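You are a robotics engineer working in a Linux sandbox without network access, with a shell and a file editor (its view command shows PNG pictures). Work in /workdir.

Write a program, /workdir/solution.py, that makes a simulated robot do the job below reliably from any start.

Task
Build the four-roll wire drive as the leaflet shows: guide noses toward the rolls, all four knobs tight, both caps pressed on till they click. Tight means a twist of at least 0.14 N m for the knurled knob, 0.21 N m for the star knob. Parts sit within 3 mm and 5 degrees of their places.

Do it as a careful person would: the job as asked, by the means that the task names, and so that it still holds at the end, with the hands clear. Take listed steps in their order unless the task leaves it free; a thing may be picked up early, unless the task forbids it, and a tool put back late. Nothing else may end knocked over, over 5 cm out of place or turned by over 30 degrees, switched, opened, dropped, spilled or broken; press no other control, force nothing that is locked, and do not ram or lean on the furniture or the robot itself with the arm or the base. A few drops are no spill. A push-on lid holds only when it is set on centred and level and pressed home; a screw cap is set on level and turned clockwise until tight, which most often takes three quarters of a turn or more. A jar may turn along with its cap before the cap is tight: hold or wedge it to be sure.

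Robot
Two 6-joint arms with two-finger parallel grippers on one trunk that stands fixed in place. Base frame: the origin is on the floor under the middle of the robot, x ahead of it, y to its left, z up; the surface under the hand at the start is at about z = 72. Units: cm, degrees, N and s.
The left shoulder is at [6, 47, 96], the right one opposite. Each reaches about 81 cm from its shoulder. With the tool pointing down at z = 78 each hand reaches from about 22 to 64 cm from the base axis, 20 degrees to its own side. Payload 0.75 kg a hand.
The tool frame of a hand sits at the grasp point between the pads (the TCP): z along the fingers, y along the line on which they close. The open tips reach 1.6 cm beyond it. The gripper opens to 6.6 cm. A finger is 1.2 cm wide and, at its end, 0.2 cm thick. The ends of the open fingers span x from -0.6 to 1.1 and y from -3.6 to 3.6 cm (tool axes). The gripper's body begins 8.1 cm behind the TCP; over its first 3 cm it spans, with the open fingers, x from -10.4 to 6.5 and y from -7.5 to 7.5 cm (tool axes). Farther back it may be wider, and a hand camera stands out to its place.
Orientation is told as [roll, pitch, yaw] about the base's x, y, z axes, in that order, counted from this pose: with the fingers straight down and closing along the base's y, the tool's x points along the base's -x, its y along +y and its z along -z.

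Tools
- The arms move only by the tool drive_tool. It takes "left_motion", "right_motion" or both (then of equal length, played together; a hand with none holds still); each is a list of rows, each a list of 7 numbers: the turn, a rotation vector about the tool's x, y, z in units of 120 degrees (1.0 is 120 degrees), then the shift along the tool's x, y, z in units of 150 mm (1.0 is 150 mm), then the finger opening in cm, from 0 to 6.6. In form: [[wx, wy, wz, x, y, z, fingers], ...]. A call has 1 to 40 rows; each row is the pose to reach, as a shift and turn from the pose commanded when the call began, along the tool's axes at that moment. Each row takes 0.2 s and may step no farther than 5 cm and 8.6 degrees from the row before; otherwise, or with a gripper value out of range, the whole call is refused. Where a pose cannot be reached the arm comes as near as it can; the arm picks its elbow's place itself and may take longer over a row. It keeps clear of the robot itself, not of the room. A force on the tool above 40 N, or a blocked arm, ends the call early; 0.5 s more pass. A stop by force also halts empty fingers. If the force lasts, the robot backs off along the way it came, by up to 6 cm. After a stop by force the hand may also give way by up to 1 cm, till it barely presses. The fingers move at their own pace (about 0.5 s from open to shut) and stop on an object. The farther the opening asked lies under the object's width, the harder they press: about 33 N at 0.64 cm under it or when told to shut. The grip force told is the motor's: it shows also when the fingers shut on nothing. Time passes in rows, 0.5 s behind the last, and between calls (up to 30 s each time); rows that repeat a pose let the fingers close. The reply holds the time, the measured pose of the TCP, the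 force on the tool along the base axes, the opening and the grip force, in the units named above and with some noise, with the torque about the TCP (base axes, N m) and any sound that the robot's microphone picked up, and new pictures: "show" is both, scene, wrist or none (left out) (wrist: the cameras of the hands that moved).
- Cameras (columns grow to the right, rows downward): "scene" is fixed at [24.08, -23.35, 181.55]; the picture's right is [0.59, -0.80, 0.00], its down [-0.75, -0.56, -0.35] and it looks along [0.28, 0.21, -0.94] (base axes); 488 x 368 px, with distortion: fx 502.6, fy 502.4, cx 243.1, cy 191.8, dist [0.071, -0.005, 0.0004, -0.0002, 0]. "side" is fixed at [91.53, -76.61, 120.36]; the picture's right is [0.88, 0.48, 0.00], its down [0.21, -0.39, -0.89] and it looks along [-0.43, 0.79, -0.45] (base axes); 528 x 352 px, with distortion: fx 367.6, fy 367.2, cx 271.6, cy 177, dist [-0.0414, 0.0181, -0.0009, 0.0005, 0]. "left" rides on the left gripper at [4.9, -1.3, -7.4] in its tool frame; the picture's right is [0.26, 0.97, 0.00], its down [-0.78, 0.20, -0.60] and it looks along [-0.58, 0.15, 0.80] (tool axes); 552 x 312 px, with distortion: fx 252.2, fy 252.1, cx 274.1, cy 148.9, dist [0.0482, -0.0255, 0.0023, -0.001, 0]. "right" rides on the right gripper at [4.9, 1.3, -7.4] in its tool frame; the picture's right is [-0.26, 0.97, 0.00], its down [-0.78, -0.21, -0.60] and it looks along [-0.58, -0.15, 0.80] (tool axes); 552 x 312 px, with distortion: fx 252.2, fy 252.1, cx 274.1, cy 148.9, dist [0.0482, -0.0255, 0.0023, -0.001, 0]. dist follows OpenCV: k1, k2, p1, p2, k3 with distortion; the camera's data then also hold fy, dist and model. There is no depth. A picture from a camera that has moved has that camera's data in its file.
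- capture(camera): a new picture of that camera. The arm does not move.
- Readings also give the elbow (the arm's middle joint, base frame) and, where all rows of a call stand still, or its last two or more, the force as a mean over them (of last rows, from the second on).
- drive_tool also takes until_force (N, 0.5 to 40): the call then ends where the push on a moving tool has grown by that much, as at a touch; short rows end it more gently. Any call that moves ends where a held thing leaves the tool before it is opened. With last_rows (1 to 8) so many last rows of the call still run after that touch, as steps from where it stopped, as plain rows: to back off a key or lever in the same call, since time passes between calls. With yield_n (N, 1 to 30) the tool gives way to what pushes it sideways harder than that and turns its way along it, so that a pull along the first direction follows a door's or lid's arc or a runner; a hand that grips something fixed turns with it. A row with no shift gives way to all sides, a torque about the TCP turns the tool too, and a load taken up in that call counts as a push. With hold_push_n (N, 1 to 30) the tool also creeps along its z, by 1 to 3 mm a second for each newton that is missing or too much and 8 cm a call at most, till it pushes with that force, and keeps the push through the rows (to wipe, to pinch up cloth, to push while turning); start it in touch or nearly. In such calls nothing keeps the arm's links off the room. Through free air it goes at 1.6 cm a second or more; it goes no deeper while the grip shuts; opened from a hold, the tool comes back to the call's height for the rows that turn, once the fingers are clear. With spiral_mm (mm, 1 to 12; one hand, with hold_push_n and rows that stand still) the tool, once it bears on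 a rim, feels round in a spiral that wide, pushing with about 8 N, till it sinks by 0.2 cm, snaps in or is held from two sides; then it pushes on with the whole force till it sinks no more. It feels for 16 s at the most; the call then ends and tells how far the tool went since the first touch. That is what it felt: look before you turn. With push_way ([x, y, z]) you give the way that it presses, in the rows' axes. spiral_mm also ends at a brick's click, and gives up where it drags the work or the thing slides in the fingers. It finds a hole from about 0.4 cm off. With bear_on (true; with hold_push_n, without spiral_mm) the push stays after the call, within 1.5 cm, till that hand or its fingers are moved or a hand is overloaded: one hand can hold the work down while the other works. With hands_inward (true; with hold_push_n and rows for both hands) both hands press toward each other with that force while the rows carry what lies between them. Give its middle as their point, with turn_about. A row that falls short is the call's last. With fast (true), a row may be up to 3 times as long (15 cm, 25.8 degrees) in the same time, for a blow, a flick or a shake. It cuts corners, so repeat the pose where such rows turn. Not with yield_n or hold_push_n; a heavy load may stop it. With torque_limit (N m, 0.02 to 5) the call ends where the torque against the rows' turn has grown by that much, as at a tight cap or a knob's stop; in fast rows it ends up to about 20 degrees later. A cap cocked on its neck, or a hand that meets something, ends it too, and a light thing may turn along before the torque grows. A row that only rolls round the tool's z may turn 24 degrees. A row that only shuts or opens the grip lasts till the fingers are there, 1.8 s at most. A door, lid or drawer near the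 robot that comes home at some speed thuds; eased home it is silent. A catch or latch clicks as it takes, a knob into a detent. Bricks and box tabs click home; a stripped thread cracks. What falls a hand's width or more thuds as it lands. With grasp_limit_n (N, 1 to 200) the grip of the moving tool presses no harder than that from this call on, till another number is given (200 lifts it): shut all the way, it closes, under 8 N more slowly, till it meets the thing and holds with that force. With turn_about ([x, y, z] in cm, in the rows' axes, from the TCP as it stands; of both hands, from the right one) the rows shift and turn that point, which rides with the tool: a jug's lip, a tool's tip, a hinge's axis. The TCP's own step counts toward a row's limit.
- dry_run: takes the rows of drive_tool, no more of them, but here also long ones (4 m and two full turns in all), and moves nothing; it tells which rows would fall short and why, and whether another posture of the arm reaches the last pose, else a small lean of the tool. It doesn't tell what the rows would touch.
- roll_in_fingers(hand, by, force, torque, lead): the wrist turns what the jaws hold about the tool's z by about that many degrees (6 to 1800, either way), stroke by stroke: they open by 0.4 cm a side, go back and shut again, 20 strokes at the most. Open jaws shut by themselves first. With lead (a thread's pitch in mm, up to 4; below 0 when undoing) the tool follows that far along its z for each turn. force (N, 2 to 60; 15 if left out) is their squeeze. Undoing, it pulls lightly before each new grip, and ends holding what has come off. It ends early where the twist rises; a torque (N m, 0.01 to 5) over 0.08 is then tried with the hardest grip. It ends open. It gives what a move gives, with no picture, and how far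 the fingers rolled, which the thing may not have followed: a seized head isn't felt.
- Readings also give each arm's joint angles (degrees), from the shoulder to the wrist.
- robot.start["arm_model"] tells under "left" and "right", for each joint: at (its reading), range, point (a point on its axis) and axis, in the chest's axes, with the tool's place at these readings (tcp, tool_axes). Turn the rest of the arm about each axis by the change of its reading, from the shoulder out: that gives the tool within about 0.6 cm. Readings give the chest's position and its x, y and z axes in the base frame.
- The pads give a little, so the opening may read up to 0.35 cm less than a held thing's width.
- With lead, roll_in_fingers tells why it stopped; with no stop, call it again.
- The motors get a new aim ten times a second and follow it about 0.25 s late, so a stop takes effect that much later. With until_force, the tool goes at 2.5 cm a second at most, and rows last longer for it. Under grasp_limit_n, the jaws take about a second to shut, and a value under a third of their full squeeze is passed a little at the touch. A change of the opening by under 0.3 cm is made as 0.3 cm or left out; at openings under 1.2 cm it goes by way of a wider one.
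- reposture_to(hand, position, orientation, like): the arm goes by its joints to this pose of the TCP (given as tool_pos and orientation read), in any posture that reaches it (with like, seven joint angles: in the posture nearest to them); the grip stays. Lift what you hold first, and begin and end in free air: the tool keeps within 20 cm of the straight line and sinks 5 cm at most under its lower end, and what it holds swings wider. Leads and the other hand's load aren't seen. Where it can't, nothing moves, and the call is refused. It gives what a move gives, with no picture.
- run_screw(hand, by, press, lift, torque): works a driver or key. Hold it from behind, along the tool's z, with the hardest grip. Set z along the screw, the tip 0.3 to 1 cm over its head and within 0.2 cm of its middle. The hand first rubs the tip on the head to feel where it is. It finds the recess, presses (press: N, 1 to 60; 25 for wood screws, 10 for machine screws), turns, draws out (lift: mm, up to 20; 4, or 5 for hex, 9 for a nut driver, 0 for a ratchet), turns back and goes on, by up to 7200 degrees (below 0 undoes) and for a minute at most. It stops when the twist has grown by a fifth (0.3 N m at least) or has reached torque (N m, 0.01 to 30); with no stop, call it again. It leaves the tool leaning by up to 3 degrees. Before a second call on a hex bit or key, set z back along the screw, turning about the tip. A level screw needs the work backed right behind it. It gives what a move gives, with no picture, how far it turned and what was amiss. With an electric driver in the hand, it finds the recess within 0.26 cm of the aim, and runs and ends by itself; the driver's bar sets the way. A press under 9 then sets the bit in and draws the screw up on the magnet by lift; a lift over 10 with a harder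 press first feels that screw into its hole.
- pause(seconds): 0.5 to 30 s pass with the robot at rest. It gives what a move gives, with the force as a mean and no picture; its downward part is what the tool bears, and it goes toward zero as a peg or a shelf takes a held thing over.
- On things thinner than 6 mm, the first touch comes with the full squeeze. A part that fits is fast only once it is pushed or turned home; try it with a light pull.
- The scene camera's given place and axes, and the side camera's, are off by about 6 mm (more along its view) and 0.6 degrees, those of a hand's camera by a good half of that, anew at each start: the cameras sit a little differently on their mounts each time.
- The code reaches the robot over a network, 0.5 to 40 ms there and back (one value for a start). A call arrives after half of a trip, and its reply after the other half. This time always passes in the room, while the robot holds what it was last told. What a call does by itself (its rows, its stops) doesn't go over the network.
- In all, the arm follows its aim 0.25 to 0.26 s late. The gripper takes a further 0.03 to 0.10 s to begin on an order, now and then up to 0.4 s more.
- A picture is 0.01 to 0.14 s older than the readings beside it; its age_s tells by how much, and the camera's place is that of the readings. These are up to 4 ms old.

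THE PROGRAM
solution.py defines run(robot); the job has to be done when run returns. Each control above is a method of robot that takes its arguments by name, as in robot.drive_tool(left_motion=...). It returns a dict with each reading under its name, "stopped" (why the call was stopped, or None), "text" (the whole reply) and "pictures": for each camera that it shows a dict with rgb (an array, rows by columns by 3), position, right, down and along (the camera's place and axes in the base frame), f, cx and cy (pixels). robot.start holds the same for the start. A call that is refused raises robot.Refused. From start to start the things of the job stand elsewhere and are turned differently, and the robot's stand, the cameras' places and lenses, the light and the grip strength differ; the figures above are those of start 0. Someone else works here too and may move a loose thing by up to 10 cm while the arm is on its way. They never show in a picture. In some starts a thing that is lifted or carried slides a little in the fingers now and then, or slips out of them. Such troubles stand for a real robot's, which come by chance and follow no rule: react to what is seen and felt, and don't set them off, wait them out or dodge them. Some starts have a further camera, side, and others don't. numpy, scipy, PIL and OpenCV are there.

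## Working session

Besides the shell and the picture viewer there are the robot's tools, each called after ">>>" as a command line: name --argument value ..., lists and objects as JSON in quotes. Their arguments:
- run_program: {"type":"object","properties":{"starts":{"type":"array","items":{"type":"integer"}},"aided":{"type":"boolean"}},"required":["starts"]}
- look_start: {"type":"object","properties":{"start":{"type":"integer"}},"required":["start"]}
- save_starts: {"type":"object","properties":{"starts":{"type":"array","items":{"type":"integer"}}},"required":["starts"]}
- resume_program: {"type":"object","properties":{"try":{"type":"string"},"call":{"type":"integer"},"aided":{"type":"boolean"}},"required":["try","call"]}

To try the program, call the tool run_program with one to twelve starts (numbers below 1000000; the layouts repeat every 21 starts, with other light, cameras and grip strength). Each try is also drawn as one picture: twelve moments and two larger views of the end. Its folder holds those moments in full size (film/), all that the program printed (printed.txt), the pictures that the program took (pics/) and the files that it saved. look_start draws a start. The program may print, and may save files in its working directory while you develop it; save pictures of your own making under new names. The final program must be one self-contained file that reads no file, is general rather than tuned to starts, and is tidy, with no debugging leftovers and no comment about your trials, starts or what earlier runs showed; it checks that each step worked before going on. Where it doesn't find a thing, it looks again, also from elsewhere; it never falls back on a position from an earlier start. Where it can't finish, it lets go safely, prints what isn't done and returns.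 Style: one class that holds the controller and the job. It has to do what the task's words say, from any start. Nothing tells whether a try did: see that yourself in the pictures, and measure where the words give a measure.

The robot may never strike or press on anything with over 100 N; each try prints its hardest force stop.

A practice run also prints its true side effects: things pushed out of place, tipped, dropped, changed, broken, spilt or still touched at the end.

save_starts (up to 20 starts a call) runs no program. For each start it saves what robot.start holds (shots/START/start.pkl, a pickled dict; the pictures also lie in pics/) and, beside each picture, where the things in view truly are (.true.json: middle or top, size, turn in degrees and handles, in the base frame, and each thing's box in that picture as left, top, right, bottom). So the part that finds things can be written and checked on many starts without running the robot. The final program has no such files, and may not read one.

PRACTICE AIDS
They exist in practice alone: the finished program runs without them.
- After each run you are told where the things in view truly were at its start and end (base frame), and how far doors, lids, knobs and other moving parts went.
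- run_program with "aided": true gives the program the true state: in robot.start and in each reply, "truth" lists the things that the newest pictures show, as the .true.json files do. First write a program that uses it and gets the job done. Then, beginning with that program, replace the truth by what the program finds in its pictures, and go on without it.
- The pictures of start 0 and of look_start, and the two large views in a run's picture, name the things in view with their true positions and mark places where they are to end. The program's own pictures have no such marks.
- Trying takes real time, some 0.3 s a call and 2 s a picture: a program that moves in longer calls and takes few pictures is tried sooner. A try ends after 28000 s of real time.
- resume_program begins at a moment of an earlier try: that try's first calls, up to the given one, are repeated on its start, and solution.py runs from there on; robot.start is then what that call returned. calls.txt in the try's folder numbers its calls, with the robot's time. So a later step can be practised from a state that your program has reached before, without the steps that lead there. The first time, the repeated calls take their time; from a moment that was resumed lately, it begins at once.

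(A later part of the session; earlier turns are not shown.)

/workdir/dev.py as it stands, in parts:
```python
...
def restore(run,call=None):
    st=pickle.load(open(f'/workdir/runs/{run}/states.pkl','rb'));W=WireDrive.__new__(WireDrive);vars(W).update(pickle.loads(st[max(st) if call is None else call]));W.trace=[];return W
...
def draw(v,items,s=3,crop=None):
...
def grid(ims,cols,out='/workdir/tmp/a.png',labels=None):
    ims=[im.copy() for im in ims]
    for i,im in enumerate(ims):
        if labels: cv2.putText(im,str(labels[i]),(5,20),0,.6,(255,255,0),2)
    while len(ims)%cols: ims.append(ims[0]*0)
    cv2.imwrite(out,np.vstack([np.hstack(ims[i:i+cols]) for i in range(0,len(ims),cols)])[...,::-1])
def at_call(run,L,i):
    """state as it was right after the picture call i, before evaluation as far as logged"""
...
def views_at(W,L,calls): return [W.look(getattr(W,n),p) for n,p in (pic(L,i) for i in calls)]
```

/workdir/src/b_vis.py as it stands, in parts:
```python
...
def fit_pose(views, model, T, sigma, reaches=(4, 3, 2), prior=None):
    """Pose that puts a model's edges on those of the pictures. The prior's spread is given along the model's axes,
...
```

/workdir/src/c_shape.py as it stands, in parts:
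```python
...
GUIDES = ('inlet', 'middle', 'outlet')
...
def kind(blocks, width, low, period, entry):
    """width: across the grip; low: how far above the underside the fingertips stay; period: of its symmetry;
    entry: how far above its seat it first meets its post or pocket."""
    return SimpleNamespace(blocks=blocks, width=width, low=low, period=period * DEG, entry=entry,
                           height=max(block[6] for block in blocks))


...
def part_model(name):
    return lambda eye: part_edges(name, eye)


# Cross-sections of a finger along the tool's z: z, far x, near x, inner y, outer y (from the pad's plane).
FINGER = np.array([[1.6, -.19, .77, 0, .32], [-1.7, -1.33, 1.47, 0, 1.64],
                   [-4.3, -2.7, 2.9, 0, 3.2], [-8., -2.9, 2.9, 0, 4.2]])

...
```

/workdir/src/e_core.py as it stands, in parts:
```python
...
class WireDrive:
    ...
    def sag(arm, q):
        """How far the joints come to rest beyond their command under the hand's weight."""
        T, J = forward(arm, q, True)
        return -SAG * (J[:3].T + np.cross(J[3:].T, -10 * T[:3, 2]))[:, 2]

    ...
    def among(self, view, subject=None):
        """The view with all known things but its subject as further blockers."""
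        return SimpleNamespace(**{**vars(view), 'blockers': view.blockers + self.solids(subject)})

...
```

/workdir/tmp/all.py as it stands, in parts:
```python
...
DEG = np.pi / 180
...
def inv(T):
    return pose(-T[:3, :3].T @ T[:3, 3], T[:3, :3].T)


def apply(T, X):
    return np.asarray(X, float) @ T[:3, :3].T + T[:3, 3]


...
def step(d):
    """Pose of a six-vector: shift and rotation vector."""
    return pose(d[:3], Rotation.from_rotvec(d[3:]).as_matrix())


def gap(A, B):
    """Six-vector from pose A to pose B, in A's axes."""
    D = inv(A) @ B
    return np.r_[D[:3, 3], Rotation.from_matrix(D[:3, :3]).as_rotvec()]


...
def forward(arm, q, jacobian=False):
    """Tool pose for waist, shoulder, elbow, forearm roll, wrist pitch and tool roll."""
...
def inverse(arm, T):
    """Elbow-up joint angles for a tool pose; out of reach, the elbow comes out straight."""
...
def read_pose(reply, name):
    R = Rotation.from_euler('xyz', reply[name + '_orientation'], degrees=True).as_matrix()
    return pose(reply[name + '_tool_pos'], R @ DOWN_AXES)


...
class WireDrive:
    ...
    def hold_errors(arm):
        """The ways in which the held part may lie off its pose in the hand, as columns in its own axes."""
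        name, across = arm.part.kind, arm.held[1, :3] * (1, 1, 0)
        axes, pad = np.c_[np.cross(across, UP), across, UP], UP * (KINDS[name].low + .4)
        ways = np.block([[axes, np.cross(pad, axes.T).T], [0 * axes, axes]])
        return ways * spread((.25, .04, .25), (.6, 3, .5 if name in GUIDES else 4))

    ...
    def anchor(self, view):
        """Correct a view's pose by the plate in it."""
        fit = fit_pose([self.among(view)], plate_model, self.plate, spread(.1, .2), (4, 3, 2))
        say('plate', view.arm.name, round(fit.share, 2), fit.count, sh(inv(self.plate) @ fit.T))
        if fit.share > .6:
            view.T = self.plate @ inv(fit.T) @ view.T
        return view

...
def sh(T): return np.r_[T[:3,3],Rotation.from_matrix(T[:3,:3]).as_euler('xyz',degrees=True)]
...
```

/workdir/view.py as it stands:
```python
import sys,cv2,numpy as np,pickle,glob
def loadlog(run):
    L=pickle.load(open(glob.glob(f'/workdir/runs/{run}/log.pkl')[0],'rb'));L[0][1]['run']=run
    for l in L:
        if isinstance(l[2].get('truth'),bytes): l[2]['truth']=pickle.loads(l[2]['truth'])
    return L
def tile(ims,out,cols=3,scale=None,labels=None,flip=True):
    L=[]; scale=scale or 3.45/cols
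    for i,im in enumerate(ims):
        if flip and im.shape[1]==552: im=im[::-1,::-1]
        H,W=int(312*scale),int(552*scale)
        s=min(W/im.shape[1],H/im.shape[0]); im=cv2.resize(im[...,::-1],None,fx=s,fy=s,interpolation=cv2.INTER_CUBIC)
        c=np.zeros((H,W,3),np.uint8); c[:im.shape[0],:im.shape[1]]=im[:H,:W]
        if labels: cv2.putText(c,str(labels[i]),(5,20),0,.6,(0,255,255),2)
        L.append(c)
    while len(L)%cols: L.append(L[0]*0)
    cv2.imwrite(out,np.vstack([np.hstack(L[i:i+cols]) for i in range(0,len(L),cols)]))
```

```bash
cd /workdir; python - <<'E'
def sub(f,a,b,n=1):
    s=open(f).read(); assert a in s,(f,a); open(f,'w').write(s.replace(a,b,n))
sub('src/c_shape.py','''[-1.7, -1.33, 1.47, 0, 1.64],
                   [-4.3, -2.7, 2.9, 0, 3.2], [-8., -2.9, 2.9, 0, 4.2]])''','''[-1.7, -1.33, 1.47, .28, 1.64],
                   [-4.3, -2.7, 2.9, .5, 3.2], [-8., -2.9, 2.9, .5, 4.2]])''')
E
cat > t51.py <<'E'
from dev import *
import sys
say=lambda *a:None
rng=np.random.default_rng(0);ims=[]
for run in sys.argv[1:]:
  L=loadlog(run)
  for i in range(2,len(L)):
    if L[i][3]['note'][:4]=='over' and L[i][0]=='capture' and L[i-1][0]=='drive_tool' and L[i-1][2].get('pictures') and L[i-2][3]['note'][:4]=='over':
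        W=at_call(run,L,i);a=[a for a in W.arms if a.part][0];V=[W.among(W.anchor(v),a.part) for v in views_at(W,L,(i-1,i))];m=part_model(a.part.kind);er=W.hold_errors(a);g=V[-1].T@inv(a.mount)@a.held
        fit=fit_pose(V,m,g,er,(7,5,3,2));t=time.time()
        starts=[g@step(er@(x,0,z,0,p,0)) for x in (-1.6,0,1.6) for z in (-1.6,0,1.6) for p in (-5,0,5)]
        F=[fit_pose(V,m,T,er,(7,5,3,2)) for T in starts];d=[np.linalg.norm(gap(fit.T,f.T)[:3]) for f in F]
        print(i,a.part.kind.ljust(6),'%.2f'%fit.share,fit.count,sh(inv(g)@fit.T),'same',sum(x<.1 for x in d),'best other',np.array(max([(f.share,x) for f,x in zip(F,d) if x>=.1],default=(0,0))),'%.1fs'%(time.time()-t))
        if a.part.kind in GUIDES+('pinion','cap') and len(ims)<16: ims+=[draw(v,[(m,fit.T,(255,0,255))],z,(apply(fit.T,(0,0,1.)),200)) for v,z in zip(V,(6,3))]
grid(ims,4)
E
python t51.py 020_start5
```

```text
plate right 0.89 186 [ 0.08 -0.01  0.01  0.01  0.09 -0.06]
plate left 0.87 36 [ 0.06 -0.01  0.02  0.20 -0.06  0.03]
48 inlet  0.76 95 [-0.01 -0.12 -0.06 -0.32 -0.21 -0.41] same 4 best other [0.69 0.12] 0.8s
plate right 0.9 174 [ 0.03  0.03  0.03  0.09 -0.01  0.06]
plate left 0.91 33 [ 0.06 -0.03  0.02  0.21 -0.05  0.02]
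76 inlet  0.79 97 [ 0.01 -0.24 -0.22  0.34 -0.56 -0.28] same 7 best other [0.69 0.13] 0.8s
plate left 0.86 160 [-0.02  0.03  0.02 -0.18 -0.09 -0.06]
plate right 0.93 100 [ 0.04  0.04  0.00 -0.02 -0.02  0.16]
132 middle 0.77 78 [ 0.01  0.24 -0.30  0.17 -0.50  0.04] same 4 best other [0.61 0.65] 0.8s
plate left 0.89 157 [-0.04  0.04 -0.08 -0.08 -0.08 -0.10]
plate right 0.97 29 [ 0.01  0.04 -0.01  0.04 -0.01 -0.01]
188 outlet 0.70 91 [ 0.01 -0.13  0.02 -0.99 -0.12 -0.00] same 4 best other [0.66 0.30] 1.0s
plate left 0.92 154 [ 0.02  0.02  0.03  0.22 -0.10  0.02]
plate right 0.99 75 [-0.00 -0.01 -0.00  0.06 -0.00 -0.07]
211 pinion 0.89 63 [ 0.07  0.08 -0.20  0.31 -0.74  0.67] same 10 best other [0.76 0.39] 0.8s
plate right 0.92 151 [ 0.09 -0.01  0.01 -0.04  0.08 -0.14]
plate left 0.85 80 [-0.00  0.00  0.07  0.21 -0.13  0.05]
236 gear   0.96 74 [ 0.02  0.04 -0.01  0.52 -0.81 -1.16] same 10 best other [0.43 0.16] 0.7s
plate left 0.92 153 [-0.07  0.06  0.01  0.03  0.01 -0.13]
plate right 0.91 79 [ 0.06  0.08 -0.05  0.09  0.04  0.10]
282 gear   0.89 75 [-0.03  0.03 -0.02  0.43 -0.78 -2.37] same 15 best other [0.56 0.45] 0.8s
plate right 0.89 152 [ 0.02  0.04 -0.01 -0.01 -0.01 -0.01]
plate left 0.94 70 [ 0.00 -0.00  0.04  0.16 -0.05  0.04]
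307 drive  0.72 163 [-0.11 -0.07 -0.08  0.23  0.18  0.05] same 8 best other [0.67 0.15] 0.9s
plate right 0.92 118 [ 0.05  0.10 -0.04  0.10 -0.27  0.01]
plate left 0.92 83 [-0.06  0.01  0.03  0.04 -0.06 -0.01]
331 drive  0.81 158 [-0.02 -0.04 -0.01 -0.16 -0.40  0.01] same 4 best other [0.47 0.44] 0.9s
plate right 0.78 113 [ 0.09  0.14 -0.03  0.04 -0.10  0.14]
plate left 0.9 61 [-0.01  0.01  0.03  0.09 -0.09  0.19]
355 knurl  0.86 112 [ 0.03 -0.01  0.06 -0.11 -0.11 -2.01] same 10 best other [0.69 0.17] 0.8s
plate right 0.91 114 [ 0.03  0.06  0.03 -0.00 -0.10 -0.02]
plate left 0.96 77 [-0.05  0.05  0.03  0.14 -0.12  0.10]
425 knurl  0.84 103 [ 0.00  0.01  0.06 -0.05 -0.19  0.02] same 8 best other [0.68 0.51] 0.8s
plate left 0.93 80 [-0.03  0.08  0.01 -0.09 -0.01 -0.01]
plate right 0.77 33 [ 0.13  0.07 -0.03  0.02  0.01  0.14]
492 arm    0.90 155 [ 0.04  0.02 -0.07  0.97 -0.19 -3.26] same 6 best other [0.54 0.20] 1.0s
plate left 0.94 68 [-0.05  0.04  0.02 -0.02 -0.08 -0.07]
plate right 0.93 42 [ 0.04  0.02 -0.02  0.10  0.04  0.13]
513 arm    0.93 150 [ 0.05  0.09 -0.15  0.31 -0.21 -1.24] same 8 best other [0.63 0.54] 1.0s
plate left 0.89 52 [-0.00 -0.10  0.03  0.07 -0.02 -0.09]
plate right 0.91 21 [ 0.08 -0.01  0.00 -0.16 -0.00 -0.01]
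539 star   0.72 163 [ 0.04  0.03  0.00  1.32 -0.71 -0.94] same 5 best other [0.58 0.35] 1.5s
plate left 0.89 35 [-0.03 -0.18 -0.03  0.02  0.10 -0.10]
plate right 0.82 20 [ 0.03 -0.03 -0.03 -0.11 -0.04 -0.03]
661 star   0.83 156 [ 0.12  0.08  0.02  0.52 -0.71 -0.69] same 5 best other [0.54 0.28] 1.6s
plate left 0.93 39 [-0.00 -0.07  0.01  0.02 -0.04 -0.04]
plate right 0.69 11 [ 0.06 -0.05  0.01 -0.01  0.06 -0.03]
748 press  0.91 119 [ 0.01 -0.08 -0.02  0.25  0.13 -0.03] same 6 best other [0.82 0.12] 0.8s
plate left 0.94 33 [-0.01 -0.12  0.03  0.03  0.06  0.08]
plate right 0.96 24 [-0.01 -0.06 -0.01  0.03  0.04 -0.01]
774 press  0.80 106 [-0.02  0.04 -0.08 -0.17  0.17  0.00] same 14 best other [0.57 0.27] 0.9s
plate left 0.94 32 [-0.01  0.02  0.04 -0.06 -0.06 -0.00]
plate right 0.92 24 [ 0.05  0.00 -0.01 -0.10  0.03 -0.02]
799 cap    0.95 63 [ 0.04 -0.04  0.01 -0.07 -0.01  0.01] same 4 best other [0.69 0.35] 0.7s
plate left 0.98 53 [ 0.02  0.04  0.01  0.03  0.08 -0.07]
plate right 0.96 21 [ 0.07 -0.04  0.00 -0.05  0.10 -0.08]
830 cap    0.74 49 [ 0.05 -0.03 -0.00  0.36  0.27  0.00] same 4 best other [0.79 0.56] 0.7s
plate left 0.97 31 [-0.01  0.00  0.00  0.16  0.03 -0.01]
plate right 0.94 16 [ 0.02 -0.03  0.01 -0.04 -0.10 -0.05]
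857 cap    0.92 61 [ 0.01 -0.01  0.06 -0.36  1.25 -0.00] same 6 best other [0.71 0.17] 0.8s
```

```bash
cd /workdir; sed -n '/\[799 /,/\[816 /p;/\[830 /,/\[842 /p;/\[857 /,/\[872 /p' runs/020_start5/say.txt | grep -v "plate \|STOPPED" | cut -c1-200; echo; grep "stroke " runs/020_start5/say.txt | cut -c1-125 | sed -n '1,3p;15,28p;52,54p;105,135p'
```

```text
[799 2505s] hold 0.9 52 [ 0.05 -0.05  0.01 -0.17 -0.06 -0.00] [0.96 0.02 1.87]
[799 2505s] base 0.73 120 [-0.06 -0.04  0.00  0.02  0.05 -0.01]
[800 2507s]    hover [0.08 0.03 0.17]
[801 2509s]    hover [-0.07  0.01 -0.03]
[802 2510s]   h 0.62 [-0.09  0.04  0.78 -0.05  0.19 -0.01] [0.1, 0.0, 5.2]
[803 2511s]   h 0.28 [-0.12  0.10  0.75  0.14  0.26  0.19] [-2.3, -2.0, 5.9]
[804 2515s]   spiral [-0.07  0.02  0.16  1.61  0.90  0.19] ['the right tool went since the first touch: [-0.07, -0.13, -0.57]', 'stopped in row 2 (right hand): it sank and bears again, or is held from
[805 2516s]   h 0.10 [-0.06  0.02  0.18  1.61  0.90  0.19] [-2.2, -2.2, 1.2]
[807 2516s] hold 0.91 54 [ 0.07 -0.07  0.03 -6.33 -3.29  0.14] [1.08 0.03 1.79]
[807 2516s] seated? [-0.02 -0.05  0.20 -4.73 -2.35  0.19] [('knurled', [52.0, -0.9, 80.5], -138.0, 0), ('axle ca', [56.1, -0.8, 80.6], -157.0, 6)]
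[808 2517s] push 14 [-0.03 -0.08  0.17 -4.56 -2.30  0.22] []
[809 2518s] push 20 [-0.06  0.02  0.11 -4.19 -2.16  0.10] []
[810 2519s] push 26 [-0.13  0.19 -0.04 -3.75 -1.90  0.02] []
[811 2520s] push 30 [-0.21  0.35 -0.14 -3.22 -1.61 -0.05] []
[815 2523s] hold 0.47 22 [ 0.05  0.05 -0.05 -3.25 -1.13  0.11] [1.12 0.01 1.87]
[815 2523s] wide 0.8 23 [ 0.20 -0.31 -0.34 13.50  6.54  0.77]
[815 2523s] base 0.77 62 [0.01 0.01 0.01 0.08 0.01 0.00]
[815 2523s] seat merit -1.42
[816 2528s] SETBACK cap it did not go onto its place
[830 2561s] hold 0.73 43 [ 0.05 -0.03  0.00  0.31  0.17 -0.00] [0.83 0.07 1.94]
[830 2561s] base 0.82 51 [ 0.00 -0.01 -0.05 -0.17  0.07 -0.01]
[831 2563s]    hover [-0.51  0.55 -0.36]
[832 2565s]    hover [ 0.61 -1.02 -0.79]
[833 2567s]    hover [ 0.65 -0.99 -0.77]
[834 2569s]    hover [ 0.23 -0.09 -0.36]
[835 2570s]   h 0.29 [-0.04  0.31  0.78  0.39  0.55 -0.16] [-0.4, -0.9, 12.7]
[836 2576s]   spiral [ 0.04 -0.10  0.15 -0.35  0.18  0.48] ['the right tool went since the first touch: [-0.37, 0.0, -0.63]', 'stopped in row 2 (right hand): it sank and bears again, or is held from t
[837 2578s]   h 0.10 [ 0.03 -0.11  0.16 -0.35  0.18  0.48] [-1.3, -1.4, 1.7]
[839 2578s] hold 0.85 54 [-0.00  0.13 -0.01  0.48  0.34 -0.03] [0.81 0.04 1.97]
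[839 2578s] seated? [-0.02  0.00  0.14  0.18  0.57  0.46] [('knurled', [52.0, -0.9, 80.5], -138.0, 0), ('axle ca', [56.1, -0.8, 80.6], 173.0, 1)]
[840 2579s] push 14 [-0.02 -0.03  0.13  0.31  0.70  0.53] []
[841 2580s] push 20 [-0.10  0.02  0.07  0.59  0.98  0.53] []
[842 2580s] HEARD ['heard: snap']
[857 2615s] hold 0.87 52 [ 0.01 -0.01  0.05 -0.40  1.46 -0.01] [0.57 0.03 1.96]
[857 2615s] base 0.59 98 [-0.01  0.04 -0.01  0.13 -0.11 -0.05]
[858 2617s]    hover [ 0.05  0.02 -1.02]
[859 2618s]   h 0.10 [ 0.06 -0.00  0.12 -0.16 -0.10 -0.07] [-1.0, -1.7, 8.7]
[861 2618s] hold 0.9 49 [-0.13 -0.08  0.05 -2.99  9.09 -0.32] [0.69 0.01 1.86]
[861 2618s] seated? [-0.03 -0.04  0.17 -3.10  8.98 -0.34] [('knurled', [52.0, -8.1, 80.5], -73.0, 0)]
[862 2620s] push 14 [-0.06 -0.06  0.15 -3.13  8.88 -0.35] []
[863 2620s] push 20 [-0.04 -0.06  0.13 -2.96  8.61 -0.30] []
[864 2622s] push 26 [-0.01 -0.05  0.08 -2.94  8.51 -0.30] []
[865 2622s] push 30 [ 0.06 -0.04 -0.06 -2.82  8.02 -0.29] []
[866 2622s] HEARD ['heard: snap']
[868 2625s] hold 0.85 36 [-0.14 -0.08  0.17  0.45 -1.99 -0.09] [0.73 0.02 1.64]
[868 2625s] base 0.57 56 [ 0.00  0.01 -0.04  0.20  0.02  0.00]
[869 2627s]    hover [-0.02 -0.05 -1.13]
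[870 2628s]   h 0.10 [-0.04 -0.05  0.01  0.01  0.61 -0.29] [-7.6, -8.0, 20.8]

[374 872s] stroke False True turns 0.30 108 twist 0.10 [-4.9, -7.8, 1.2] 2.42 [('knurled', [52.0, -0.9, 81.0], 74.0, 0)] []
[376 886s] stroke False True turns 0.60 108 twist 0.08 [-5.7, -7.6, 1.6] 2.44 [('knurled', [52.0, -0.9, 81.0], -37.0, 0)] []
[378 899s] stroke False True turns 0.90 108 twist 0.07 [-6.2, -8.2, 0.5] 2.39 [('knurled', [52.0, -0.9, 81.0], -146.0, 0)] []
[402 1060s] stroke False True turns 4.50 108 twist 0.06 [-5.7, -8.3, 2.3] 2.44 [('knurled', [52.0, -0.9, 80.6], -39.0, 0)] []
[404 1073s] stroke False True turns 4.80 108 twist 0.12 [-5.7, -7.1, 2.1] 2.39 [('knurled', [52.0, -0.9, 80.6], -148.0, 0)] [
[406 1087s] stroke False True turns 5.10 108 twist 0.09 [-5.4, -8.4, 0.3] 2.39 [('knurled', [52.0, -0.9, 80.5], 101.0, 0)] []
[408 1100s] stroke True True turns 5.41 108 twist 0.08 [-6.2, -9.0, 2.0] 2.44 [('knurled', [52.0, -0.9, 80.5], -11.0, 0)] []
[410 1114s] stroke True True turns 5.71 108 twist 0.19 [-5.9, -7.7, 2.4] 2.42 [('knurled', [52.0, -0.9, 80.5], -120.0, 0)] []
[412 1123s] stroke True False turns 5.76 20 twist -0.23 [0.0, 0.7, -3.1] 2.42 [('knurled', [52.0, -0.9, 80.5], -141.0, 0)] ['
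[414 1127s] stroke True False turns 5.77 3 twist -0.33 [-4.2, -1.2, -1.7] 2.42 [('knurled', [52.0, -0.9, 80.5], -138.0, 0)] [
[441 1198s] stroke False True turns 0.30 109 twist 0.06 [-7.3, -6.8, 0.8] 2.44 [('knurled', [52.0, -8.1, 81.0], 139.0, 0)] []
[443 1208s] stroke False True turns 0.61 110 twist 0.03 [0.1, 0.3, 3.2] 2.39 [('knurled', [52.0, -8.1, 81.0], 29.0, 0)] []
[445 1218s] stroke False True turns 0.91 110 twist 0.08 [-7.0, -6.5, 0.2] 2.42 [('knurled', [52.0, -8.1, 81.0], -82.0, 0)] []
[447 1228s] stroke False True turns 1.22 110 twist 0.03 [-5.8, -6.1, 1.0] 2.44 [('knurled', [52.0, -8.1, 80.9], 168.0, 0)] []
[449 1238s] stroke False True turns 1.52 110 twist 0.04 [-6.3, -7.0, -0.3] 2.39 [('knurled', [52.0, -8.1, 80.9], 58.0, 0)] []
[451 1248s] stroke False True turns 1.83 110 twist 0.08 [-4.6, -5.2, -0.6] 2.42 [('knurled', [52.0, -8.1, 80.9], -53.0, 0)] [
[453 1258s] stroke False True turns 2.13 110 twist -0.02 [-6.1, -5.6, -0.3] 2.44 [('knurled', [52.0, -8.1, 80.8], -164.0, 0)]
[571 1609s] stroke False True turns 0.77 28 twist 0.07 [-3.3, -4.7, 1.1] 3.12 [] []
[572 1615s] stroke False True turns 0.85 28 twist 0.09 [-2.3, -3.5, 1.7] 3.12 [] []
[573 1621s] stroke False True turns 0.93 28 twist 0.08 [-1.9, -4.5, 1.0] 3.12 [] []
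[624 1915s] stroke False True turns 4.88 28 twist 0.06 [-6.4, -6.1, 1.5] 3.12 [] []
[625 1921s] stroke False True turns 4.96 28 twist 0.06 [-6.3, -7.4, 1.6] 3.12 [] []
[626 1927s] stroke False True turns 5.04 28 twist 0.07 [-10.2, -9.9, 3.9] 3.09 [] []
[627 1933s] stroke False True turns 5.12 28 twist 0.06 [-5.1, -4.4, 1.2] 3.09 [] []
[628 1938s] stroke False True turns 5.19 28 twist 0.07 [-2.4, -3.0, 0.6] 3.07 [] []
[630 1945s] stroke True True turns 5.27 28 twist 0.05 [-2.2, -3.8, 0.1] 3.04 [] []
[632 1952s] stroke True True turns 5.35 28 twist 0.08 [-0.5, -1.5, 0.5] 3.04 [] []
[634 1958s] stroke True True turns 5.43 28 twist 0.10 [-6.3, -6.2, 2.9] 3.04 [] []
[636 1965s] stroke True True turns 5.51 28 twist 0.07 [-5.3, -5.6, 1.8] 3.04 [] []
[638 1972s] stroke True True turns 5.59 29 twist 0.06 [-3.2, -5.2, 0.7] 3.04 [] []
[640 1978s] stroke True True turns 5.67 28 twist 0.06 [-0.9, -1.5, 0.1] 3.07 [] []
[642 1985s] stroke True True turns 5.75 28 twist 0.09 [-1.2, -2.6, 0.8] 3.07 [] []
[644 1991s] stroke True True turns 5.83 28 twist 0.09 [-1.8, -3.1, 1.6] 3.07 [] []
[646 1998s] stroke True True turns 5.90 28 twist 0.35 [-0.8, -3.2, -0.8] 3.07 [] []
[648 2003s] stroke True False turns 5.91 3 twist -0.07 [1.0, 1.3, -3.0] 3.09 [] ['stopped in row 3 (right hand): the torque g
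[650 2006s] stroke True False turns 5.92 3 twist -0.32 [-0.7, -0.1, -2.4] 3.04 [] ['stopped in row 3 (right hand): the torque
[681 2074s] stroke False True turns 0.21 76 twist 0.12 [-3.9, -4.1, 1.3] 3.12 [('star kn', [62.8, -8.1, 80.2], 148.0, 0)] []
[683 2085s] stroke False True turns 0.42 76 twist 0.06 [-1.2, -3.6, -0.5] 3.04 [('star kn', [62.8, -8.1, 80.2], 71.0, 0)] []
[685 2095s] stroke False True turns 0.63 76 twist 0.10 [-4.3, -5.0, -0.4] 3.12 [('star kn', [62.8, -8.1, 80.2], -7.0, 0)] []
[687 2105s] stroke False True turns 0.84 76 twist 0.06 [-5.4, -5.5, 1.5] 3.07 [('star kn', [62.8, -8.1, 80.1], -83.0, 0)] []
[689 2116s] stroke False True turns 1.05 76 twist 0.08 [-5.2, -4.5, 0.7] 3.09 [('star kn', [62.8, -8.1, 80.1], -161.0, 0)] []
[691 2126s] stroke False True turns 1.26 76 twist 0.09 [-7.1, -7.1, 2.4] 3.09 [('star kn', [62.8, -8.1, 80.1], 122.0, 0)] []
[693 2136s] stroke False True turns 1.48 76 twist 0.06 [-6.0, -5.7, 2.1] 3.07 [('star kn', [62.8, -8.1, 80.0], 44.0, 0)] []
[695 2146s] stroke False True turns 1.69 76 twist 0.06 [-5.3, -5.1, -0.3] 3.12 [('star kn', [62.8, -8.1, 80.0], -33.0, 0)] []
[697 2157s] stroke False True turns 1.90 76 twist 0.12 [-5.6, -5.4, 2.1] 3.04 [('star kn', [62.8, -8.1, 80.0], -110.0, 0)] []
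[699 2167s] stroke False True turns 2.11 76 twist 0.08 [-5.2, -4.9, 1.2] 3.12 [('star kn', [62.8, -8.1, 80.0], 172.0, 0)] []
[701 2178s] stroke False True turns 2.32 76 twist 0.12 [-6.8, -6.4, 1.4] 3.07 [('star kn', [62.8, -8.1, 79.9], 96.0, 0)] []
[703 2188s] stroke False True turns 2.53 76 twist 0.08 [-3.0, -5.0, 0.0] 3.07 [('star kn', [62.8, -8.1, 79.9], 17.0, 0)] []
[705 2198s] stroke False True turns 2.74 76 twist 0.07 [-4.2, -5.5, 1.6] 3.12 [('star kn', [62.8, -8.1, 79.9], -59.0, 0)] []
[707 2209s] stroke False True turns 2.95 76 twist 0.12 [-8.4, -7.0, 2.9] 3.04 [('star kn', [62.8, -8.1, 79.9], -136.0, 0)] []
[709 2219s] stroke False True turns 3.16 76 twist 0.08 [-8.1, -6.3, 2.5] 3.12 [('star kn', [62.8, -8.1, 79.8], 146.0, 0)] []
```

```bash
cd /workdir; grep -E "step|regrip|stroke (1[7-9]|2)" runs/018_start4/printed.txt | cut -c1-200 | head -24; cat > t52.py <<'E'
from dev import *
import sys
for run in sys.argv[1:]:
  L=loadlog(run);W=restore(run)
  for a in W.arms:
    # exact command by chaining the rows from the start
    q0=inverse(a,read_pose(L[0][2],a.name));C=forward(a,q0-W.sag(a,q0));X=[];Y=[];G=[]
    for i,l in enumerate(L):
        if l[0]!='drive_tool' or a.name+'_motion' not in l[1]: continue
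        if l[2]['stopped'] or 'hold_push_n' in l[1] or 'out of reach' in l[2]['text']: break
        r=np.array(l[1][a.name+'_motion'][-1],float);C=C@step(np.r_[r[3:6]*15,r[:3]*120*DEG])
        q=inverse(a,read_pose(l[2],a.name));T,J=forward(a,q,True)
        X.append((inverse(a,C)-q)/DEG);Y.append(J[:3].T@l[2][a.name+'_force']/100+J[3:].T@l[2][a.name+'_torque']);G.append((J[:3].T+np.cross(J[3:].T,-10*T[:3,2]))[:,2])
    X,Y,G=map(np.array,(X,Y,G));print(run,a.name,len(X))
    for j in range(6):
        A=np.c_[Y[:,j],G[:,j],np.ones(len(X))];c=np.linalg.lstsq(A,X[:,j],rcond=1e-6)[0];print('  j',j,'deg/Nm %.3f sag %.4f const %.2f'%tuple(c),'std %.2f res %.3f'%(X[:,j].std(),(A@c-X[:,j]).std()),'tau std %.2f'%Y[:,j].std())
E
python t52.py 020_start5 018_start4
```

```text
stroke 2 [ -0.15  -0.11   0.52  -0.28   0.11 -53.80] [0.06, 0.11, 0.06] [-5.4, -7.4, 1.7] 2.39 [([52.0, -0.9, 81.0], -138.0, 0)] []
stroke 17 [ -0.25  -0.15   0.03  -0.39   0.13 -53.99] [0.26, -0.01, 0.08] [-8.4, -8.6, 2.0] 2.39 [([52.0, -0.9, 80.5], -20.0, 0)] []
stroke 18 [ -0.18  -0.17  -0.08  -0.56  -0.55 -52.85] [0.32, -0.15, 0.22] [-2.0, -4.4, 0.7] 2.43 [([52.0, -0.9, 80.5], -132.0, 0)] ['stopped in row 30 (right hand): the torque grew by the amount asked
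regrip [-0.01 -0.04  0.10 -0.09 -0.07 54.32] [-0.09, 0.1, -0.06] [-2.4, -1.1, 2.4] 2.39 [([52.0, -0.9, 80.5], -131.0, 0)] []
  step 1 [-0.04 -0.03  0.10  0.04 -0.11 53.05] [0.01, 0.04, 0.17] [6.1, 3.6, 0.7] 2.39 [([52.0, -0.9, 80.5], -132.0, 0)] []
  step 2 [-0.04 -0.02  0.10  0.05 -0.12 52.37] [-0.13, 0.16, 0.25] [6.8, 3.3, 0.6] 2.39 [([52.0, -0.9, 80.5], -132.0, 0)] []
  step 3 [-0.03 -0.03  0.10 -0.03 -0.12 51.58] [-0.03, 0.09, 0.3] [4.1, 1.1, 1.4] 2.39 [([52.0, -0.9, 80.5], -132.0, 0)] []
  step 4 [-0.03 -0.04  0.10 -0.02 -0.31 50.49] [-0.06, 0.12, 0.33] [6.7, 4.4, 0.4] 2.39 [([52.0, -0.9, 80.5], -132.0, 0)] []
  step 6 [-0.03 -0.03  0.10 -0.07 -0.41 48.36] [-0.06, 0.13, 0.37] [6.4, 2.8, 0.4] 2.39 [([52.0, -0.9, 80.5], -132.0, 0)] []
  step 8 [-0.05 -0.03  0.07 -0.20 -0.34 46.54] [-0.01, 0.09, 0.48] [7.7, 5.1, 0.4] 2.39 [([52.0, -0.9, 80.5], -132.0, 0)] []
  step 10 [-0.07  0.01  0.06 -0.20 -0.78 44.69] [-0.06, 0.14, 0.53] [7.0, 4.5, 0.3] 2.39 [([52.0, -0.9, 80.5], -132.0, 0)] []
  step 13 [-0.09  0.03  0.06  0.12 -0.61 41.60] [-0.1, 0.16, 0.5] [7.3, 4.1, 0.0] 2.39 [([52.0, -0.9, 80.5], -132.0, 0)] []
  step 16 [-0.06  0.02  0.08 -0.05 -0.45 38.35] [-0.02, 0.15, 0.43] [6.5, 4.3, -1.3] 2.43 [([52.0, -0.9, 80.5], -132.0, 0)] []
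  step 20 [-0.05  0.00  0.07  0.12 -0.34 34.22] [-0.08, 0.08, 0.29] [6.8, 4.2, -0.1] 2.43 [([52.0, -0.9, 80.5], -132.0, 0)] []
  step 25 [-0.07  0.02  0.08  0.02 -0.26 29.24] [0.05, 0.13, 0.23] [5.0, 3.8, -0.5] 2.43 [([52.0, -0.9, 80.5], -132.0, 0)] []
  step 30 [-0.08  0.07  0.08  0.14 -0.26 23.81] [0.0, 0.21, 0.15] [5.9, 5.4, -0.9] 2.39 [([52.0, -0.9, 80.5], -132.0, 0)] []
stroke 2 [-0.11 -0.03  0.51 -0.40  0.43 -9.86] [0.21, 0.05, 0.06] [-8.1, -8.5, 1.5] 3.08 [([62.8, -0.9, 80.2], 159.0, 0)] []
stroke 17 [ -0.05   0.05   0.50   0.03   0.17 -10.05] [0.07, 0.15, 0.06] [-6.0, -6.8, 1.3] 3.08 [([62.8, -0.9, 80.1], -143.0, 0)] []
stroke 18 [-0.04  0.02  0.51 -0.18  0.24 -9.75] [-0.01, -0.05, 0.11] [-8.5, -7.8, 1.7] 3.04 [([62.8, -0.9, 80.1], -164.0, 0)] []
stroke 19 [-0.01  0.10  0.56  0.05  0.05 -9.83] [0.01, -0.13, 0.09] [-1.7, -3.0, 0.4] 3.12 [([62.8, -0.9, 80.1], 176.0, 0)] []
stroke 20 [ -0.09   0.01   0.51  -0.09   0.18 -10.03] [0.01, 0.11, 0.06] [-7.2, -7.7, 2.4] 3.12 [([62.8, -0.9, 80.1], 156.0, 0)] []
stroke 21 [ -0.01   0.07   0.47   0.10   0.10 -10.05] [0.06, 0.16, 0.06] [-1.2, -2.6, 0.6] 3.04 [([62.8, -0.9, 80.1], 135.0, 0)] []
stroke 22 [-0.01  0.06  0.46 -0.10  0.17 -9.94] [0.01, -0.14, 0.09] [-6.5, -7.4, 2.0] 3.12 [([62.8, -0.9, 80.1], 115.0, 0)] []
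stroke 23 [ -0.05   0.04   0.49  -0.32   0.37 -10.15] [0.18, -0.02, 0.03] [-7.4, -6.8, 2.5] 3.12 [([62.8, -0.9, 80.1], 95.0, 0)] []
020_start5 left 53
  j 0 deg/Nm -0.299 sag 0.0000 const 0.03 std 0.25 res 0.231 tau std 0.32
  j 1 deg/Nm -0.268 sag 0.0106 const -0.61 std 0.63 res 0.569 tau std 0.94
  j 2 deg/Nm -0.343 sag -0.0743 const -2.23 std 0.58 res 0.422 tau std 0.91
  j 3 deg/Nm 0.276 sag 0.1107 const -0.07 std 0.28 res 0.172 tau std 0.13
  j 4 deg/Nm -0.034 sag 0.0833 const -0.14 std 0.36 res 0.325 tau std 0.69
  j 5 deg/Nm -7.218 sag 0.0000 const 0.17 std 0.41 res 0.300 tau std 0.04
020_start5 right 31
  j 0 deg/Nm -0.487 sag 0.0000 const -0.04 std 0.39 res 0.365 tau std 0.31
  j 1 deg/Nm -0.178 sag 0.0042 const -0.90 std 0.48 res 0.472 tau std 0.49
  j 2 deg/Nm -0.397 sag -0.0731 const -2.32 std 0.58 res 0.411 tau std 0.95
  j 3 deg/Nm 0.457 sag 0.0707 const 0.08 std 0.24 res 0.191 tau std 0.13
  j 4 deg/Nm 0.000 sag 0.1391 const -0.07 std 0.37 res 0.265 tau std 0.64
  j 5 deg/Nm -7.842 sag 0.0000 const -0.14 std 0.39 res 0.295 tau std 0.03
018_start4 left 22
  j 0 deg/Nm -0.359 sag 0.0000 const 0.15 std 0.29 res 0.277 tau std 0.24
  j 1 deg/Nm -0.210 sag 0.0138 const -0.62 std 0.61 res 0.571 tau std 0.99
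  j 2 deg/Nm -0.155 sag -0.0665 const -1.87 std 0.50 res 0.418 tau std 1.04
  j 3 deg/Nm -0.190 sag 0.1855 const 0.03 std 0.23 res 0.144 tau std 0.10
  j 4 deg/Nm -0.195 sag 0.0063 const -0.42 std 0.25 res 0.202 tau std 0.75
  j 5 deg/Nm -5.938 sag 0.0000 const 0.13 std 0.35 res 0.306 tau std 0.03
018_start4 right 70
  j 0 deg/Nm -0.130 sag 0.0000 const 0.03 std 0.23 res 0.204 tau std 0.76
  j 1 deg/Nm -0.034 sag -0.0107 const -1.21 std 0.48 res 0.468 tau std 0.70
  j 2 deg/Nm -0.245 sag 0.1635 const 4.33 std 0.70 res 0.612 tau std 0.89
  j 3 deg/Nm -0.298 sag 0.0702 const -0.07 std 0.38 res 0.153 tau std 0.18
  j 4 deg/Nm -0.164 sag -0.0935 const 0.00 std 0.48 res 0.460 tau std 0.84
  j 5 deg/Nm -1.216 sag 0.0000 const -0.10 std 0.28 res 0.272 tau std 0.05
```

```bash
cd /workdir; cat > t53.py <<'E'
from dev import *
import sys
X=[];Y=[]
for run in sys.argv[1:]:
  L=loadlog(run);W=restore(run)
  for k,a in enumerate(W.arms):
    prev=None
    for i,l in enumerate(L[:-1]):
        if l[0]!='drive_tool' or a.name+'_motion' not in l[1]: continue
        q=inverse(a,read_pose(l[2],a.name));T,J=forward(a,q,True);F=np.array(l[2][a.name+'_force'])
        ok=not(l[2]['stopped'] or 'hold_push_n' in l[1])
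        cur=(L[i+1][3]['cmd'][k]-q)/DEG,J[:3].T@F/100+J[3:].T@l[2][a.name+'_torque'],q,i
        if ok and prev and len(l[1][a.name+'_motion'])==3 and np.abs(q-prev[2]).max()<.5*DEG and i==prev[3]+1: X.append(cur[0]-prev[0]);Y.append(cur[1]-prev[1])
        prev=cur if l[2]['stopped'] or ok else None
X,Y=np.array(X),np.array(Y);print(len(X))
for j in range(6):
    k=-(X[:,j]@Y[:,j])/(X[:,j]@X[:,j]);print(j,'Nm/deg %.3f'%k,'corr %.2f'%(-(X[:,j]@Y[:,j])/np.linalg.norm(X[:,j])/np.linalg.norm(Y[:,j])),'rms x %.2f'%np.sqrt((X[:,j]**2).mean()))
E
python t53.py 020_start5 018_start4 016_start2
```

```text
68
0 Nm/deg 0.440 corr 0.03 rms x 0.04
1 Nm/deg 2.368 corr 0.65 rms x 0.41
2 Nm/deg 1.232 corr 0.42 rms x 0.23
3 Nm/deg 0.061 corr 0.07 rms x 0.14
4 Nm/deg 1.238 corr 0.53 rms x 0.29
5 Nm/deg 0.046 corr 0.21 rms x 0.18
```

```bash
cd /workdir; wc -l src/*.py
```

```text
  143 src/a_geom.py
  200 src/b_vis.py
  238 src/c_shape.py
  129 src/d_spot.py
  349 src/e_core.py
  127 src/f_plan.py
  461 src/g_job.py
   47 src/x_dev.py
 1694 total
```

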